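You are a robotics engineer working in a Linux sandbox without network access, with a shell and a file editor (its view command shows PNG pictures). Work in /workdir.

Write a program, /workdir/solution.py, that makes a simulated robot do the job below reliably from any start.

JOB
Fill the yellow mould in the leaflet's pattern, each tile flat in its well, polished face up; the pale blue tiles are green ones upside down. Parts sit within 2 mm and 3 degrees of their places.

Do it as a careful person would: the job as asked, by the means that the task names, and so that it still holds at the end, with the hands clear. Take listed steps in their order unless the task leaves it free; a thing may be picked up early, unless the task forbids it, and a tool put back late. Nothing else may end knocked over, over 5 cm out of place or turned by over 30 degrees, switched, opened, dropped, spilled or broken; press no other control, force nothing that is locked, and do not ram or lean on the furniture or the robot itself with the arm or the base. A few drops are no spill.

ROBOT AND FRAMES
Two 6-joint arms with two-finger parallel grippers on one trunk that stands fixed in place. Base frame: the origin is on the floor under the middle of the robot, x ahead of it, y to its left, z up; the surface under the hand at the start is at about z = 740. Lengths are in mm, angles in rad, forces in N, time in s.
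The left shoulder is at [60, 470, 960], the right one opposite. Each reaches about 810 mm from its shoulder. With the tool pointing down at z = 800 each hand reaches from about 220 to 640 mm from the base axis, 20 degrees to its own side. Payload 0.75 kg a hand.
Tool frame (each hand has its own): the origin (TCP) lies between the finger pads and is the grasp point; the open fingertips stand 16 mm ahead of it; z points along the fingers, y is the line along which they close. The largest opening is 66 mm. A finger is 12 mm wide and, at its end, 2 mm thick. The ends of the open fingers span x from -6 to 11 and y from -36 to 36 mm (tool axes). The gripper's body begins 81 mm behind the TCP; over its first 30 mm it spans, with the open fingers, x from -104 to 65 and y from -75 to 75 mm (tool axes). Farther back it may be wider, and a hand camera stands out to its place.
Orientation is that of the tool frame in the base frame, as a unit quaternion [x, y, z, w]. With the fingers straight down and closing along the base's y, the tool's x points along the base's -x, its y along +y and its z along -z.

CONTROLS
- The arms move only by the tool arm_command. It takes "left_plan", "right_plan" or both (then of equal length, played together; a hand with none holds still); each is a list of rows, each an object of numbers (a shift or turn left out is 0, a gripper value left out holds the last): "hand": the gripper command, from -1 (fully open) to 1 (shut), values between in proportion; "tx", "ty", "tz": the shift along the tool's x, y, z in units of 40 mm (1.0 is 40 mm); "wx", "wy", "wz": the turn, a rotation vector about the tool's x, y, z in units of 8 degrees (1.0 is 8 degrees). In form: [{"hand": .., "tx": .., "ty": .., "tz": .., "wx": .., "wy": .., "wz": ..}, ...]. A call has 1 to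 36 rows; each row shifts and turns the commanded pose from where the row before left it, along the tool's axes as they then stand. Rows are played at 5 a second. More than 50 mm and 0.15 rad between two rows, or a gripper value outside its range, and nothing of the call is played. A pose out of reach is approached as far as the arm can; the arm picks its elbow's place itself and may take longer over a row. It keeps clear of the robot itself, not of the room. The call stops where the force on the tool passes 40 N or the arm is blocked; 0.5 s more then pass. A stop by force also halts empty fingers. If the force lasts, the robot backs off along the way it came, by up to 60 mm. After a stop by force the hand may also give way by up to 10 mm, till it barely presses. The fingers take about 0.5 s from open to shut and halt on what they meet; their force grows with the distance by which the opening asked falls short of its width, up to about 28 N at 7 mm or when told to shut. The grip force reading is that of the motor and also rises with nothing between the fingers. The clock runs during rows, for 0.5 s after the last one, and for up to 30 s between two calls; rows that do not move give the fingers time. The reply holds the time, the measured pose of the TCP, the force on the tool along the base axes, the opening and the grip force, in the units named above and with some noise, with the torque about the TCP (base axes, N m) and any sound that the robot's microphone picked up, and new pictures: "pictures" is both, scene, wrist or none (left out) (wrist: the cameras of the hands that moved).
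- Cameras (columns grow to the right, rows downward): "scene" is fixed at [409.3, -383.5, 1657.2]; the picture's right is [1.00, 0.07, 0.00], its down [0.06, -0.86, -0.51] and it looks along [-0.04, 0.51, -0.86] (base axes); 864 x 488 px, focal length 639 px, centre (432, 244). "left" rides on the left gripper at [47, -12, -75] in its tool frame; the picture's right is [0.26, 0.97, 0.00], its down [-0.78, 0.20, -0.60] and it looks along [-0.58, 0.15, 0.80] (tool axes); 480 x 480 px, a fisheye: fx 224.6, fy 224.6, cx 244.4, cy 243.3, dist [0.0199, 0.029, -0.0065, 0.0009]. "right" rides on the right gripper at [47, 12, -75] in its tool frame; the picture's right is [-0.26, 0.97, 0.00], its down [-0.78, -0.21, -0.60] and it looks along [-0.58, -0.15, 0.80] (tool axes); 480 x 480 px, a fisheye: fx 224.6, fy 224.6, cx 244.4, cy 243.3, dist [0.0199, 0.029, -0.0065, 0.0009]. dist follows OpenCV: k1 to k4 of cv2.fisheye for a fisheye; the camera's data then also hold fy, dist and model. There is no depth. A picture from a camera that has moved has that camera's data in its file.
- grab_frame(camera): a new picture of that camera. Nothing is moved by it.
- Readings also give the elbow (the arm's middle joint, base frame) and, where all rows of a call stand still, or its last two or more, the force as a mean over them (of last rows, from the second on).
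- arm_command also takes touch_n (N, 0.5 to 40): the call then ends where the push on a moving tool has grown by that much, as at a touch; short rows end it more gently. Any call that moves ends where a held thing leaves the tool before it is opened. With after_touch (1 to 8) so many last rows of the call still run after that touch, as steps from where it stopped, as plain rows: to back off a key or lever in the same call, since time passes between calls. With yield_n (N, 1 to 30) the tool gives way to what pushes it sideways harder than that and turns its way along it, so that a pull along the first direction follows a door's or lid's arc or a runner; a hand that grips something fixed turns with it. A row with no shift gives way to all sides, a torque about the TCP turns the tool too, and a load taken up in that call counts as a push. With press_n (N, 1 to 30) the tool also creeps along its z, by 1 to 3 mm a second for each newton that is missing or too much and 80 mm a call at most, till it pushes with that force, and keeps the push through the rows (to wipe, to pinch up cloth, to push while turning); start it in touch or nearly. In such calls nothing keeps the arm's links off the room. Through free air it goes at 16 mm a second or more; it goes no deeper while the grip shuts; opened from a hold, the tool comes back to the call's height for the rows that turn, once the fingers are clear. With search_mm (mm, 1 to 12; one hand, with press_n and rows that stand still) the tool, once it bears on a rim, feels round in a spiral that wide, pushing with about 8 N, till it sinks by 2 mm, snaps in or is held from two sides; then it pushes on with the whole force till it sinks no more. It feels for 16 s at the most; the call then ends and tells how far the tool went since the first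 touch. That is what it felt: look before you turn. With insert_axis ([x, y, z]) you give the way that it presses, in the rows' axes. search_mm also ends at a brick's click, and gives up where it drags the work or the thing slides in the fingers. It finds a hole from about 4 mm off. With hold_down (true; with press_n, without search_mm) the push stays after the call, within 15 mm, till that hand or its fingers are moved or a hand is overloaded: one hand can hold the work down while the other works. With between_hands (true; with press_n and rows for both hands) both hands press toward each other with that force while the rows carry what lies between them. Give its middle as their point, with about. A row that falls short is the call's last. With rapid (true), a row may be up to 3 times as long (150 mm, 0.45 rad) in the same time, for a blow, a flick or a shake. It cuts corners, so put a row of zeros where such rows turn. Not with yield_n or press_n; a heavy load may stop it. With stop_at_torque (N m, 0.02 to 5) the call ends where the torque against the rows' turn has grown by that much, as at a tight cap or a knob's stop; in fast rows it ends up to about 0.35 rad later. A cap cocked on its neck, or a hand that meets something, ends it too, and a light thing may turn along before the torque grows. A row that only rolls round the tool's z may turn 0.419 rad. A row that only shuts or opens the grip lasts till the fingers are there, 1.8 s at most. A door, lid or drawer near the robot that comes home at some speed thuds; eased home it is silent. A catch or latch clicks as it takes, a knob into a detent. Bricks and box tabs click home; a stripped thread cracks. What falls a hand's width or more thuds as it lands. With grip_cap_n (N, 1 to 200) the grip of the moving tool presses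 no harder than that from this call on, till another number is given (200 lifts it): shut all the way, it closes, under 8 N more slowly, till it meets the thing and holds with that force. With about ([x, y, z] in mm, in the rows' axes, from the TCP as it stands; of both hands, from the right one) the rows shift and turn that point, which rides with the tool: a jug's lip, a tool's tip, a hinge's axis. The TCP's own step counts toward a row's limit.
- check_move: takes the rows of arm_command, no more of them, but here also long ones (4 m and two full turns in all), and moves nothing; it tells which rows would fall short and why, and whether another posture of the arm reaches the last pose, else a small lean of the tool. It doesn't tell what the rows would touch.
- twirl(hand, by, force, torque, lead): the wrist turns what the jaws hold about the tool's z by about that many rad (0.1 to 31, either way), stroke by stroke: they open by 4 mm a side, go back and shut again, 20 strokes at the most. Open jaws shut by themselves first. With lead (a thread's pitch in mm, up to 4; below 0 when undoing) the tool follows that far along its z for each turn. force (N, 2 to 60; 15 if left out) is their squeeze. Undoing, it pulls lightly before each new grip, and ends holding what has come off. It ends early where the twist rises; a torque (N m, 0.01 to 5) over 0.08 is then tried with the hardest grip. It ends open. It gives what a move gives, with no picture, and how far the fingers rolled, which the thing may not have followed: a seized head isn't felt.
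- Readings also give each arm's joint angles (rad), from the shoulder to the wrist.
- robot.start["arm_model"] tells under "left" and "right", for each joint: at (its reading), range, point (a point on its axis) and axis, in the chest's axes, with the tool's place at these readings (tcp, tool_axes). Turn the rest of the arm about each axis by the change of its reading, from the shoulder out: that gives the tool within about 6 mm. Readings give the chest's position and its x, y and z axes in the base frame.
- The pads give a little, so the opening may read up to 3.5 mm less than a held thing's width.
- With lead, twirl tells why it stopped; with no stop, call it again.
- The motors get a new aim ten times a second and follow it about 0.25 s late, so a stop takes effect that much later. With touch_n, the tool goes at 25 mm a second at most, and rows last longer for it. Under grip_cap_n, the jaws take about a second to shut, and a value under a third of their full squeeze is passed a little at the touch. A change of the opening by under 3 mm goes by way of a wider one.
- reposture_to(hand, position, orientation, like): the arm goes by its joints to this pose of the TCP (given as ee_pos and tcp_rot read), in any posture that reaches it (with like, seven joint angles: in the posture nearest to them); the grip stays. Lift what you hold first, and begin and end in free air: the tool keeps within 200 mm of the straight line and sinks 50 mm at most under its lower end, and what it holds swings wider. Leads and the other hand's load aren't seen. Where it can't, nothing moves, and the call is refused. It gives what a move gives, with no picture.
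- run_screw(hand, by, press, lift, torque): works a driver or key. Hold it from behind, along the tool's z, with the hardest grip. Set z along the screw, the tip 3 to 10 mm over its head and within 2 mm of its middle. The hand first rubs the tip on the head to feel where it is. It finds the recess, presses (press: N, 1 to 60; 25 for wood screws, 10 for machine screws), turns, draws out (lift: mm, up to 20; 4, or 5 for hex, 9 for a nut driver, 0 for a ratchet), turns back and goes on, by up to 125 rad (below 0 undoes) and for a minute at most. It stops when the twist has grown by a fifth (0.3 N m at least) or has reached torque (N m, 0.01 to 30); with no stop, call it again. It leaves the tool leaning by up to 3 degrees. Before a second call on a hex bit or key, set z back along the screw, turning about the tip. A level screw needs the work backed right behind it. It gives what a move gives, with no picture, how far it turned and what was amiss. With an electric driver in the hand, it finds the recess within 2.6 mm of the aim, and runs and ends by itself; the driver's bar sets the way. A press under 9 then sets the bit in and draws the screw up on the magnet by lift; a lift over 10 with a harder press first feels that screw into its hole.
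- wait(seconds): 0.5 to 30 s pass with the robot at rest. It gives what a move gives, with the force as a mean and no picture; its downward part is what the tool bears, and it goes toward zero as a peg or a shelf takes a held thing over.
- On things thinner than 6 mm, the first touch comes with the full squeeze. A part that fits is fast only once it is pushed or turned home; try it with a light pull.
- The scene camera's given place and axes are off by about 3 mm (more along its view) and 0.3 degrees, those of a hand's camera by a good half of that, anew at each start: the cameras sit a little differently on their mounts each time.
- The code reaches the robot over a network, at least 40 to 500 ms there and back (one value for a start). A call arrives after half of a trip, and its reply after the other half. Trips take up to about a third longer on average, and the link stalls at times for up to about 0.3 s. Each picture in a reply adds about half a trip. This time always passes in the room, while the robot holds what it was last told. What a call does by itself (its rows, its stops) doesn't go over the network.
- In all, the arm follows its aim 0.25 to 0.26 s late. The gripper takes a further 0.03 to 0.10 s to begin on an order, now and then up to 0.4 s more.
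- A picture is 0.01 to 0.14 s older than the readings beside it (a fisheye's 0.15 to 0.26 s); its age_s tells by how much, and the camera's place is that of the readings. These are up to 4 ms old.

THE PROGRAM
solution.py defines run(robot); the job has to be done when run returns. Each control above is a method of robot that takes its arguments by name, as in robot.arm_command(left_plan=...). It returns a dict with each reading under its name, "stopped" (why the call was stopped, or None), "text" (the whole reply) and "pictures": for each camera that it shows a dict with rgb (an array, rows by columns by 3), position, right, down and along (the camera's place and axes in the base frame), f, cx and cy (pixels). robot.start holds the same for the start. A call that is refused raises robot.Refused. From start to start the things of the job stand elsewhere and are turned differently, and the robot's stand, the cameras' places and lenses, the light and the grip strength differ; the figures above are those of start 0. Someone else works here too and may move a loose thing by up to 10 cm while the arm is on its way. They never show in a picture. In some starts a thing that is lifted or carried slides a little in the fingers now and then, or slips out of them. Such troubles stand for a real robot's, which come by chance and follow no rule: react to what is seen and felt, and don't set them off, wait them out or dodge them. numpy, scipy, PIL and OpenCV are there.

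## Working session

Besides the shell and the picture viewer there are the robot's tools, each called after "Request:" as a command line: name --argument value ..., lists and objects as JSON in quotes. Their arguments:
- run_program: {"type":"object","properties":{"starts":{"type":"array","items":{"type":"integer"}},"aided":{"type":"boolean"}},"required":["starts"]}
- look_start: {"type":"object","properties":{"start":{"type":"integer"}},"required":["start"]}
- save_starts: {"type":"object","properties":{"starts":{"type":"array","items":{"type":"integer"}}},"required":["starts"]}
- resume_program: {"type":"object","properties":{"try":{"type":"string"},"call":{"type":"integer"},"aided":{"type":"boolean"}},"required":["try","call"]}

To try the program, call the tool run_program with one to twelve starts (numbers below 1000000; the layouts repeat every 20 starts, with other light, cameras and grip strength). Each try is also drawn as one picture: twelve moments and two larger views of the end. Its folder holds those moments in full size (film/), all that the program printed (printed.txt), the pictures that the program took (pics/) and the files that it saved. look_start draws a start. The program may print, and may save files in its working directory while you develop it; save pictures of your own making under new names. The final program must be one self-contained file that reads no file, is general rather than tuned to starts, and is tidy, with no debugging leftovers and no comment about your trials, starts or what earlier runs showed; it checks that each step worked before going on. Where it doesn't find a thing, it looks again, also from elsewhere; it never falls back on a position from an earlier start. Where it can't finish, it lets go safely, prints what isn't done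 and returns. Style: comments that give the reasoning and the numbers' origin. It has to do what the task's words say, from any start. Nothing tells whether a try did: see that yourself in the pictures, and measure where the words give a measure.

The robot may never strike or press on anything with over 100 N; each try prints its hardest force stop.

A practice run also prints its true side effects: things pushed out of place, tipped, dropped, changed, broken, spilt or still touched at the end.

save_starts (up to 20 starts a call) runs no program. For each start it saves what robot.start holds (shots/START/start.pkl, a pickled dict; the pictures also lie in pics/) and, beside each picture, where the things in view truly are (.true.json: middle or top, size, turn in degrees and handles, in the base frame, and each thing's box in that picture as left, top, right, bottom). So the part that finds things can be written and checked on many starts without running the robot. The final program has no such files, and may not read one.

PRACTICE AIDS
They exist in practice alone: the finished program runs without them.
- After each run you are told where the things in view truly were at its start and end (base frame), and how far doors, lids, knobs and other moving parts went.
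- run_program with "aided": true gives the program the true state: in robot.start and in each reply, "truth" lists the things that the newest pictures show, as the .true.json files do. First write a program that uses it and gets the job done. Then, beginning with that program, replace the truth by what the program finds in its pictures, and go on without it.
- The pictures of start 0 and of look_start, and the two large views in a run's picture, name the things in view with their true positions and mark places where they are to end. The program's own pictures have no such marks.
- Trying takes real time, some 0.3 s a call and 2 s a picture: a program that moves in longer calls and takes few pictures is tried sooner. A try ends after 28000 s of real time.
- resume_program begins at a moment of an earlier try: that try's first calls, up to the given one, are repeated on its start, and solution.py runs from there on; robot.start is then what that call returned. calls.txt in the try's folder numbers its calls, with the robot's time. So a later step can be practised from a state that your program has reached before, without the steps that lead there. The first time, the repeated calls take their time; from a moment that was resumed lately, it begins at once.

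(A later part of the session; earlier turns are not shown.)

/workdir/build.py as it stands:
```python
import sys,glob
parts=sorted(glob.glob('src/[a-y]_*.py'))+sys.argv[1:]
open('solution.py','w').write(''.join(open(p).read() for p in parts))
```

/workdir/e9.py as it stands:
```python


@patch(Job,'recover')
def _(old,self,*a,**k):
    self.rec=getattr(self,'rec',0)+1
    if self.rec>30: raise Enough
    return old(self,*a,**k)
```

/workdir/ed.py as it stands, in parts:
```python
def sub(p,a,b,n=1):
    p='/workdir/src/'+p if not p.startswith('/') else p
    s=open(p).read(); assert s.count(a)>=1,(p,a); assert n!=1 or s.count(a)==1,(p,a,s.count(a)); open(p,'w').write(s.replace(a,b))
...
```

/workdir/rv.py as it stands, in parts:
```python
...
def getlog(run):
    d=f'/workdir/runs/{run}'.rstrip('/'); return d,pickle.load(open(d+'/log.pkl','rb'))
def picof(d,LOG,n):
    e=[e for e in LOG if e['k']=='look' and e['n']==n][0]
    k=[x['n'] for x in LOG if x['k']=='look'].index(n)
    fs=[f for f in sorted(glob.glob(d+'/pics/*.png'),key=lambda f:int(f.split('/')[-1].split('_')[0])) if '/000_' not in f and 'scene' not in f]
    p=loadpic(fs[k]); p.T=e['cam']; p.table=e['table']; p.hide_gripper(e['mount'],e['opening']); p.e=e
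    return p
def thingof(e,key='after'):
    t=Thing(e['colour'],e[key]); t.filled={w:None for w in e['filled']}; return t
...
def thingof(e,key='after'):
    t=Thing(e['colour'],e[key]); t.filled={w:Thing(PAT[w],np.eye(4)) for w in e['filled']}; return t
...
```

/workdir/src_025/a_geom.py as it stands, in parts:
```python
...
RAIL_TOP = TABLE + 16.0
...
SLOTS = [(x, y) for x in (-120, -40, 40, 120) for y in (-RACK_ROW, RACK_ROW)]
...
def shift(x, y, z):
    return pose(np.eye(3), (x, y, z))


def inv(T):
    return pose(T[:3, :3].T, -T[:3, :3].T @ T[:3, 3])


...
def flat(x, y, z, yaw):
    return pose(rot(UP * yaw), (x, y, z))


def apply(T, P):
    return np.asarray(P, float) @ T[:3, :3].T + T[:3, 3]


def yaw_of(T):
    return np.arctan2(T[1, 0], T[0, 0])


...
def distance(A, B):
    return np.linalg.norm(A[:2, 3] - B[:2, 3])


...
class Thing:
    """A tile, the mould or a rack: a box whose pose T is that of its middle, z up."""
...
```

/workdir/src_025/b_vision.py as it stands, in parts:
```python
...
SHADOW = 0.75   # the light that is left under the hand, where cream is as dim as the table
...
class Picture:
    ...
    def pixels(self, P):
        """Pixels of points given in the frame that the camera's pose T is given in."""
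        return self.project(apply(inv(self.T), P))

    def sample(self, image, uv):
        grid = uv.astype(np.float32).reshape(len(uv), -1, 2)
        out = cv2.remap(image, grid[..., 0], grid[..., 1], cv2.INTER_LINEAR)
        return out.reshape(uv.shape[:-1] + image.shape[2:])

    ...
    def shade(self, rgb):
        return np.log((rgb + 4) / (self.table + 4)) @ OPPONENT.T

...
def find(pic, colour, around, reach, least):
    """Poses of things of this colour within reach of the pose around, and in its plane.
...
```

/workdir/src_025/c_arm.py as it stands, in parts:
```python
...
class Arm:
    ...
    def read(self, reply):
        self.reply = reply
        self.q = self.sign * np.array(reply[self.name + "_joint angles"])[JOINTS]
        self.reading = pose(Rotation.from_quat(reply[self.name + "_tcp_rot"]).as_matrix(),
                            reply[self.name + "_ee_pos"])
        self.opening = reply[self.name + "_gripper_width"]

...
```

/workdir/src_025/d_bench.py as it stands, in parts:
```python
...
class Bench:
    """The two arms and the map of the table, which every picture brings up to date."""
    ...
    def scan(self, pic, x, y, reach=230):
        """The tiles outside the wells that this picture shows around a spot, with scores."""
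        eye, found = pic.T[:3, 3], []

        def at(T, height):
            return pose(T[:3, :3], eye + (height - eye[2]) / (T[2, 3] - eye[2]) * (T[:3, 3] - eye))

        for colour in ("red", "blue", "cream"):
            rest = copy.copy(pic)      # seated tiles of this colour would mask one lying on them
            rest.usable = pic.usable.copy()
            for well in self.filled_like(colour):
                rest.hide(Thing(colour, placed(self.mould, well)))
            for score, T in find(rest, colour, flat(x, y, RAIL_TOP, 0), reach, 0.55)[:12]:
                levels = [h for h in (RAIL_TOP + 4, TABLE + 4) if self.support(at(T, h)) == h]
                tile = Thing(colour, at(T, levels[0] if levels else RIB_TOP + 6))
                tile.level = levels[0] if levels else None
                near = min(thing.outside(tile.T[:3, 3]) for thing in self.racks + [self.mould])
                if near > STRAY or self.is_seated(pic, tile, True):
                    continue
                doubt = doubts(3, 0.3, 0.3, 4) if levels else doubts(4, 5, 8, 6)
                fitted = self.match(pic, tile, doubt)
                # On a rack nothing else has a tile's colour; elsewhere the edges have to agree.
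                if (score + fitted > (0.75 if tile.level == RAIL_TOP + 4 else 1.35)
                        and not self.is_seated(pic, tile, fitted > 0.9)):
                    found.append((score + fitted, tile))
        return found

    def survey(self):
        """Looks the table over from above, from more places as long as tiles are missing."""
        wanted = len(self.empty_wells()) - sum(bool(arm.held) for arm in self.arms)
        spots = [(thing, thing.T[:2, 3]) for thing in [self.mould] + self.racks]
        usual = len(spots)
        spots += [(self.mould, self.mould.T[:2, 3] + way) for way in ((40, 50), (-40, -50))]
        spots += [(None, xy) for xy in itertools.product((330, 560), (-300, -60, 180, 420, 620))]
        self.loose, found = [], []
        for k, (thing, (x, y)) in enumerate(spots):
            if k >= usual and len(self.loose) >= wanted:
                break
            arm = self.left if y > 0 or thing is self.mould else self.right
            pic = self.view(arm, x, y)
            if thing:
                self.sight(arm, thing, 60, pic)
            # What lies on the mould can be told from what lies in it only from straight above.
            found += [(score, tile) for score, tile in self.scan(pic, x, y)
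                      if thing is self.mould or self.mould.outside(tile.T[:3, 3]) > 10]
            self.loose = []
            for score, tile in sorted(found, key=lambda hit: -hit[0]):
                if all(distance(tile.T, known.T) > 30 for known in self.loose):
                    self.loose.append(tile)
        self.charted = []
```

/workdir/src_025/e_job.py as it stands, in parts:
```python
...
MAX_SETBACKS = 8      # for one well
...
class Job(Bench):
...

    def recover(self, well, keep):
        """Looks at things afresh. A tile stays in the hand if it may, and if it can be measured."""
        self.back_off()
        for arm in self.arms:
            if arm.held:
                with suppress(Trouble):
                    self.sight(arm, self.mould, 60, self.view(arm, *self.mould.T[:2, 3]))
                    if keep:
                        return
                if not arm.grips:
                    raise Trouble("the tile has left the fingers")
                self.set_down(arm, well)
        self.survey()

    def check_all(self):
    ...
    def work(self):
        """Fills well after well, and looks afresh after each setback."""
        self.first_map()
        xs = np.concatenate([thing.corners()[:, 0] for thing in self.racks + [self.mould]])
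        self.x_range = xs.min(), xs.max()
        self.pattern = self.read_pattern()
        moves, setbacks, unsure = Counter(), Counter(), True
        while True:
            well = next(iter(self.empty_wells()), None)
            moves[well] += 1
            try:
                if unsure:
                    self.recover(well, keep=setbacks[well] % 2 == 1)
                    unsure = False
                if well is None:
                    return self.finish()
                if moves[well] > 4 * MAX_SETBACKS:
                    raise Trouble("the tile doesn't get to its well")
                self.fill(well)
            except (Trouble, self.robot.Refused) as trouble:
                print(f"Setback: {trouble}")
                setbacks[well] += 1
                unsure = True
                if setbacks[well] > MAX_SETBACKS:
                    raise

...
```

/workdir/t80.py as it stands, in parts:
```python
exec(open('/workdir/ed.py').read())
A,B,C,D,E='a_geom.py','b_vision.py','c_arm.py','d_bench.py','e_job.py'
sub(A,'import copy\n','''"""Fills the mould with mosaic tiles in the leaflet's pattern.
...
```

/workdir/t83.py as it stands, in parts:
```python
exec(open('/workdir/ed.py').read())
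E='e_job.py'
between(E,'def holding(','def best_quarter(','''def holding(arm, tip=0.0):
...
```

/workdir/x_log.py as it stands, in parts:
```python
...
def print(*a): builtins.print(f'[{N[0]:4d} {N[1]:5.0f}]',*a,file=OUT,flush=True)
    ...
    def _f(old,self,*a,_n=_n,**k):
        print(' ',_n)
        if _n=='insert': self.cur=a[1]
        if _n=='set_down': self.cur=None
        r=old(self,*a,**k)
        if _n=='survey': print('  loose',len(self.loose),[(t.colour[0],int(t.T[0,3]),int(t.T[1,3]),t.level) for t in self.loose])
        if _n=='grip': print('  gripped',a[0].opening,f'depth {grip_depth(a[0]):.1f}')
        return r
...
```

View /workdir/v/a.png

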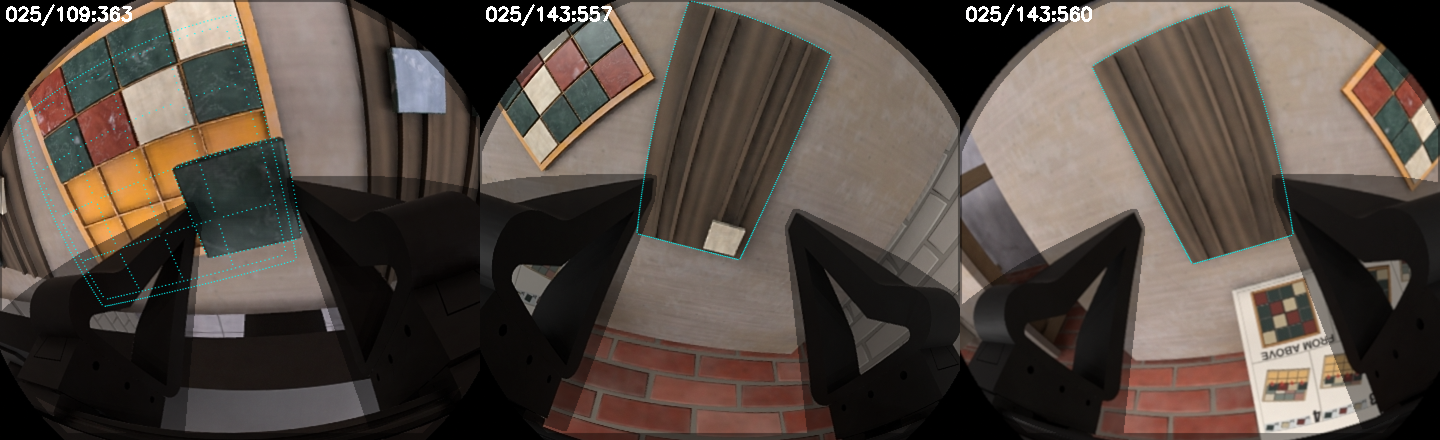

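```bash
cd /workdir && for f in runs/02[1-5]_start*/log.txt; do grep -m1 " loose " $f | awk '{for(i=1;i<=NF;i++) if($i=="loose") print $(i+1)}'; done | sort | uniq -c | tr '\n' ' '; cat > t84.py <<'E'
# cream tiles on racks in survey pictures: shade, and find scores with the plain and the dimmed table colour
exec(open('/workdir/rv.py').read())
rows=[]
for d in sorted(glob.glob('runs/02[3-5]_start*')):
    run=d.split('/')[1]; dd,L=getlog(run)
    racks=[e for e in L if e['k']=='match' and e['colour']=='rack' and e['reach']==60][:2]
    for e in racks:
        p=picof(dd,L,e['n']); p.T=e['cam']; R=e['after']; res=[]
        hits={}
        for f in (1,SHADOW):
            p.table=e['table']*f
            hits[f]=find(p,'cream',R@shift(0,0,RAIL_TOP+4-743),230,0.4)[:12]
        p.table=e['table']
        for x,y in SLOTS:
            T=R@shift(x,y,RAIL_TOP+4-743); g=np.linspace(-15,15,5)
            uv=p.pixels(apply(T,np.stack(np.broadcast_arrays(g,g[:,None],4.0),-1)))
            sh=np.median(p.shade(p.sample(p.smooth,uv)).reshape(-1,3),0); us=p.sample(p.usable,uv).mean()
            if sh[0]>-0.15 and abs(sh[1])<0.1 and sh[2]>-0.06:
                rows.append((run,e['n'],sh,us,[max([s for s,H in hits[f] if distance(H,T)<15],default=0) for f in hits]))
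        far=[(round(s,2),H[:2,3].round()) for s,H in hits[SHADOW] if s>0.55 and min(distance(H,R@shift(x,y,0)) for x,y in SLOTS)>15]
        if far: print('extra',run,e['n'],far)
print(len(rows),'brightness pct',np.percentile([r[2][0] for r in rows],[0,2,10,50,90]))
for r in rows:
    if r[4][0]<0.8: print(r[0],r[1],r[2],round(float(r[3]),2),np.round(r[4],2))
E
OMP_NUM_THREADS=1 python3 t84.py | cut -c1-200 | tail -42
```

```text
      2 15      52 16       2 17 extra 024_start123 12 [(0.66, array([ 673., -132.])), (0.6, array([ 677., -169.])), (0.59, array([ 320., -245.])), (0.59, array([375., -78.])), (0.58, array([429.,  14.])), (0.55, array([ 585., -286.]
extra 024_start126 9 [(0.59, array([366., 454.])), (0.59, array([564., 252.])), (0.57, array([435., 200.])), (0.57, array([397., 306.])), (0.56, array([702., 326.])), (0.56, array([542., 514.]))]
extra 024_start126 12 [(0.65, array([530., -55.])), (0.63, array([ 362., -256.])), (0.61, array([ 688., -129.])), (0.58, array([ 752., -160.])), (0.58, array([400., -89.])), (0.57, array([ 354., -219.
extra 024_start97 10 [(0.56, array([ 445., -129.])), (0.56, array([ 311., -108.])), (0.55, array([457., -44.]))]
extra 024_start97 13 [(0.67, array([608., 288.])), (0.66, array([320., 470.])), (0.61, array([246., 405.])), (0.57, array([611., 252.])), (0.57, array([290., 237.])), (0.56, array([407., 453.])), (0.5
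extra 024_start98 10 [(0.57, array([219., 687.])), (0.57, array([407., 302.]))]
extra 024_start98 13 [(0.63, array([ 237., -249.])), (0.59, array([375., -20.])), (0.55, array([258.,   8.]))]
extra 024_start99 9 [(0.7, array([354., 286.])), (0.64, array([318., 278.])), (0.62, array([390., 291.])), (0.61, array([666., 297.]))]
extra 024_start99 12 [(0.57, array([303.,  -1.])), (0.57, array([ 508., -198.])), (0.57, array([289.,  76.])), (0.55, array([ 451., -197.]))]
extra 025_start101 9 [(0.57, array([460., 244.])), (0.56, array([291., 294.])), (0.55, array([596., 319.]))]
extra 025_start101 12 [(0.63, array([500., -38.])), (0.58, array([ 301., -182.])), (0.57, array([ 580., -263.])), (0.56, array([ 520., -252.])), (0.56, array([378.,  33.])), (0.55, array([342., -39.])
extra 025_start107 10 [(0.65, array([669., 293.])), (0.65, array([316., 414.])), (0.61, array([481., 485.])), (0.61, array([526., 253.])), (0.59, array([539., 190.]))]
extra 025_start107 13 [(0.74, array([381., -26.])), (0.63, array([344., -23.])), (0.61, array([ 269., -178.])), (0.58, array([ 519., -270.]))]
extra 025_start109 11 [(0.67, array([568., -99.])), (0.59, array([352., -58.])), (0.56, array([ 259., -283.])), (0.56, array([260., -62.]))]
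extra 025_start109 14 [(0.69, array([260., 433.])), (0.63, array([427., 500.])), (0.62, array([431., 263.])), (0.62, array([258., 395.])), (0.59, array([597., 293.])), (0.58, array([264., 469.])), (0.
extra 025_start110 9 [(0.78, array([740., 359.])), (0.72, array([512., 482.])), (0.65, array([410., 252.])), (0.58, array([508., 258.])), (0.58, array([744., 287.])), (0.57, array([739., 323.])), (0.5
extra 025_start110 12 [(0.6, array([ 347., -241.])), (0.58, array([396., -82.])), (0.58, array([ 614., -303.])), (0.57, array([474., -77.])), (0.56, array([ 713., -241.])), (0.56, array([564., -11.]))
extra 025_start111 18 [(0.76, array([419., 343.])), (0.64, array([383., 346.])), (0.59, array([347., 349.]))]
extra 025_start111 21 [(0.67, array([449.,  86.])), (0.62, array([251., -77.])), (0.6, array([454., 124.])), (0.6, array([460., 172.])), (0.57, array([288.,  70.]))]
extra 025_start115 22 [(0.65, array([240., 391.])), (0.59, array([408., 232.])), (0.59, array([244., 217.])), (0.57, array([418., 173.])), (0.56, array([515., 278.]))]
extra 025_start115 25 [(0.59, array([ 336., -125.])), (0.57, array([ 264., -129.])), (0.56, array([ 565., -171.])), (0.56, array([276., -70.])), (0.55, array([ 300., -127.]))]
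extra 025_start121 9 [(0.58, array([294., 296.])), (0.58, array([347., 167.])), (0.56, array([450., 247.])), (0.55, array([591., 326.])), (0.55, array([606., 461.]))]
extra 025_start121 12 [(0.6, array([ 688., -129.])), (0.58, array([491., -37.])), (0.58, array([ 300., -190.])), (0.56, array([343., -36.])), (0.56, array([376.,  32.])), (0.56, array([ 589., -268.]))
extra 025_start122 9 [(0.63, array([420., 472.])), (0.58, array([592., 285.])), (0.56, array([291., 244.])), (0.55, array([445., 251.]))]
extra 025_start122 12 [(0.63, array([407., -87.])), (0.59, array([ 250., -240.])), (0.57, array([ 287., -111.])), (0.55, array([ 608., -137.]))]
extra 025_start125 10 [(0.58, array([ 390., -130.])), (0.57, array([ 313., -347.])), (0.57, array([ 328., -134.])), (0.56, array([ 556., -334.]))]
extra 025_start125 13 [(0.7, array([736., 237.])), (0.6, array([676., 231.])), (0.59, array([520., 423.])), (0.58, array([708., 302.])), (0.58, array([539., 200.])), (0.56, array([549., 152.]))]
extra 025_start141 9 [(0.6, array([400., 513.])), (0.57, array([341., 172.])), (0.57, array([587., 322.])), (0.56, array([457., 258.])), (0.56, array([292., 296.]))]
extra 025_start141 12 [(0.63, array([ 688., -130.])), (0.58, array([ 301., -190.])), (0.57, array([348., -37.])), (0.57, array([493., -38.])), (0.56, array([386., -37.])), (0.56, array([378.,  27.])),
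extra 025_start143 9 [(0.6, array([439., 226.]))]
extra 025_start143 12 [(0.68, array([ 679., -162.])), (0.6, array([383., -79.])), (0.59, array([436.,   9.])), (0.59, array([ 685., -197.])), (0.56, array([ 586., -287.])), (0.56, array([ 673., -126.]
extra 025_start146 9 [(0.58, array([368., 446.])), (0.57, array([567., 254.])), (0.56, array([494., 516.])), (0.56, array([434., 195.])), (0.55, array([396., 304.]))]
extra 025_start146 12 [(0.72, array([ 693., -130.])), (0.62, array([533., -52.])), (0.59, array([ 363., -262.])), (0.58, array([ 752., -158.])), (0.57, array([399., -87.])), (0.55, array([ 356., -225.
146 brightness pct [-0.02  0.02  0.18  0.31  0.38]
024_start106 9 [ 0.07 -0.02  0.03] 1.0 [0.   0.99]
024_start106 9 [ 0.02 -0.02  0.03] 1.0 [0.   0.98]
024_start106 9 [ 0.02 -0.02  0.03] 1.0 [0.   0.99]
024_start99 9 [ 0.14 -0.01  0.04] 1.0 [0.65 1.  ]
025_start107 13 [-0.02  0.02 -0.01] 1.0 [0 0]
025_start107 13 [-0.02  0.02 -0.  ] 1.0 [0.   0.55]
025_start143 9 [ 0.11 -0.02  0.03] 1.0 [0. 1.]
025_start143 9 [ 0.08 -0.01  0.04] 1.0 [0. 1.]
```

```bash
cd /workdir && cat > t85.py <<'E'
exec(open('/workdir/ed.py').read())
D,E='d_bench.py','e_job.py'
sub(D,'''        for colour in ("red", "blue", "cream"):
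            rest = copy.copy(pic)      # seated tiles of this colour would mask one lying on them
            rest.usable = pic.usable.copy()
''','''        # Where shaded cream is looked for, patches of well-lit table match as well, by up to 0.8.
        for colour, light, least in (("red", 1, 0.55), ("blue", 1, 0.55), ("cream", 1, 0.55),
                                     ("cream", SHADOW, 0.85)):
            rest = copy.copy(pic)      # seated tiles of this colour would mask one lying on them
            rest.usable, rest.table = pic.usable.copy(), pic.table * light
''')
sub(D,'flat(x, y, RAIL_TOP, 0), reach, 0.55)[:12]','flat(x, y, RAIL_TOP, 0), reach, least)[:12]')
sub(D,'''    def survey(self):
        """Looks the table over from above, from more places as long as tiles are missing."""
''','''    def survey(self, everywhere):
        """Looks the table over from above, from more places as long as tiles are missing."""
''')
sub(D,'''            if k >= usual and len(self.loose) >= wanted:''','''            if k >= usual and len(self.loose) >= wanted and not everywhere:''')
sub(E,'''    def recover(self, well, keep):
        """Looks at things afresh. A tile stays in the hand if it may, and if it can be measured."""
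''','''    def recover(self, well, setbacks):
        """Looks at things afresh. Every other time, a tile that can be measured stays in hand."""
''')
sub(E,'''                    if keep:
''','''                    if setbacks % 2:
''')
sub(E,'''        self.survey()
''','''        self.survey(everywhere=setbacks == MAX_SETBACKS // 2)   # a false find may hide a lost tile
''')
sub(E,'self.recover(well, keep=setbacks[well] % 2 == 1)','self.recover(well, setbacks[well])')
E
python3 t85.py; awk 'length>100 {print FILENAME": "FNR": "length}' src/*.py; cat > t86.py <<'E'
# replay scan on survey pictures: cream finds with the shadow pass only
exec(open('/workdir/rv.py').read())
def state(L,n):
    b=Bench.__new__(Bench); b.loose=[]; b.arms=[]
    ms=[e for e in L if e['k']=='match' and e['n']<=max(n,30)]
    m=[e for e in ms if e['colour']=='mould' and e['n']<=n][-1]; b.mould=thingof(m); b.mould.T=flat(*m['after'][:2,3],744,yaw_of(m['after'])); b.racks=[]
    for e in ms[::-1]:
        if e['colour']=='rack' and all(distance(e['after'],r.T)>150 for r in b.racks): b.racks.append(Thing('rack',flat(*e['after'][:2,3],743,yaw_of(e['after']))))
    return b
import re
new=tot=0
for d in sys.argv[1:]:
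    run=d.split('/')[1]; dd,L=getlog(run)
    for l in open(d+'/log.txt'):
        if '  scan ' not in l: continue
        n=int(l[1:5]); old=eval(l[l.index('scan')+4:]); p=picof(dd,L,n); b=state(L,n); e=p.e
        ms=[x for x in L if x['k']=='match' and x['n']==n and x['colour'] in('mould','rack')]
        if ms: t=ms[-1]['after']; p.T=flat(*t[:2,3],744 if ms[-1]['colour']=='mould' else 743,yaw_of(t))@inv(t)@ms[-1]['cam']; x,y=t[:2,3]
        else: x,y=p.T[:2,3]+(60,0)
        _f=find
        def only(pic,c,a,r,least): return _f(pic,c,a,r,least) if least>0.8 else []
        find=only; r=b.scan(p,x,y); find=_f; tot+=1
        r=[(round(float(s),2),t.T[:2,3].round(),t.level) for s,t in r if all(np.hypot(o[2]-t.T[0,3],o[3]-t.T[1,3])>20 or o[0]!='c' for o in old)]
        if r: print(run,n,r)
print(tot)
E
(OMP_NUM_THREADS=1 python3 t86.py runs/025_start1[0-1]* runs/023_start* > o1.txt & OMP_NUM_THREADS=1 python3 t86.py runs/025_start1[2-4]* runs/024_start* > o2.txt; wait); cut -c1-200 o1.txt o2.txt
```

```text
025_start101 7 [(2.0, array([ 418., -101.]), 760.0)]
025_start101 12 [(2.0, array([ 439., -100.]), 760.0)]
023_start53 12 [(2.0, array([424., -35.]), 760.0)]
023_start89 8 [(1.75, array([ 335., -128.]), None)]
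023_start89 11 [(1.99, array([ 352., -118.]), None)]
115
025_start121 7 [(2.0, array([ 419., -101.]), 760.0)]
025_start121 12 [(2.0, array([ 439., -100.]), 760.0)]
025_start143 9 [(1.89, array([668., 441.]), 760.0), (2.0, array([589., 445.]), 760.0)]
025_start143 12 [(2.0, array([ 447., -138.]), 760.0)]
025_start143 39 [(2.0, array([587., 443.]), 760.0), (1.77, array([666., 440.]), 760.0), (2.0, array([506., 445.]), 760.0)]
025_start143 557 [(1.69, array([665., 440.]), 760.0)]
024_start101 7 [(2.0, array([ 418., -101.]), 760.0)]
024_start101 12 [(2.0, array([ 440., -100.]), 760.0)]
024_start102 15 [(2.0, array([ 374., -160.]), 760.0)]
024_start103 11 [(2.0, array([ 447., -138.]), 760.0)]
024_start106 9 [(1.62, array([660., 422.]), 760.0), (1.99, array([500., 440.]), 760.0), (1.98, array([581., 432.]), 760.0)]
024_start106 39 [(1.91, array([658., 420.]), 760.0)]
024_start106 452 [(2.0, array([494., 440.]), 760.0), (1.99, array([574., 431.]), 760.0)]
024_start121 7 [(2.0, array([ 418., -101.]), 760.0)]
024_start121 12 [(2.0, array([ 439., -100.]), 760.0)]
171
```

```bash
cd /workdir && sed -i 's/r=old(self,\*a,\*\*k)$/r=old(self,*a,**k)/' x_log.py && python3 build.py x_log.py e9.py && rm -f log.txt
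```

```text
(no output)
```

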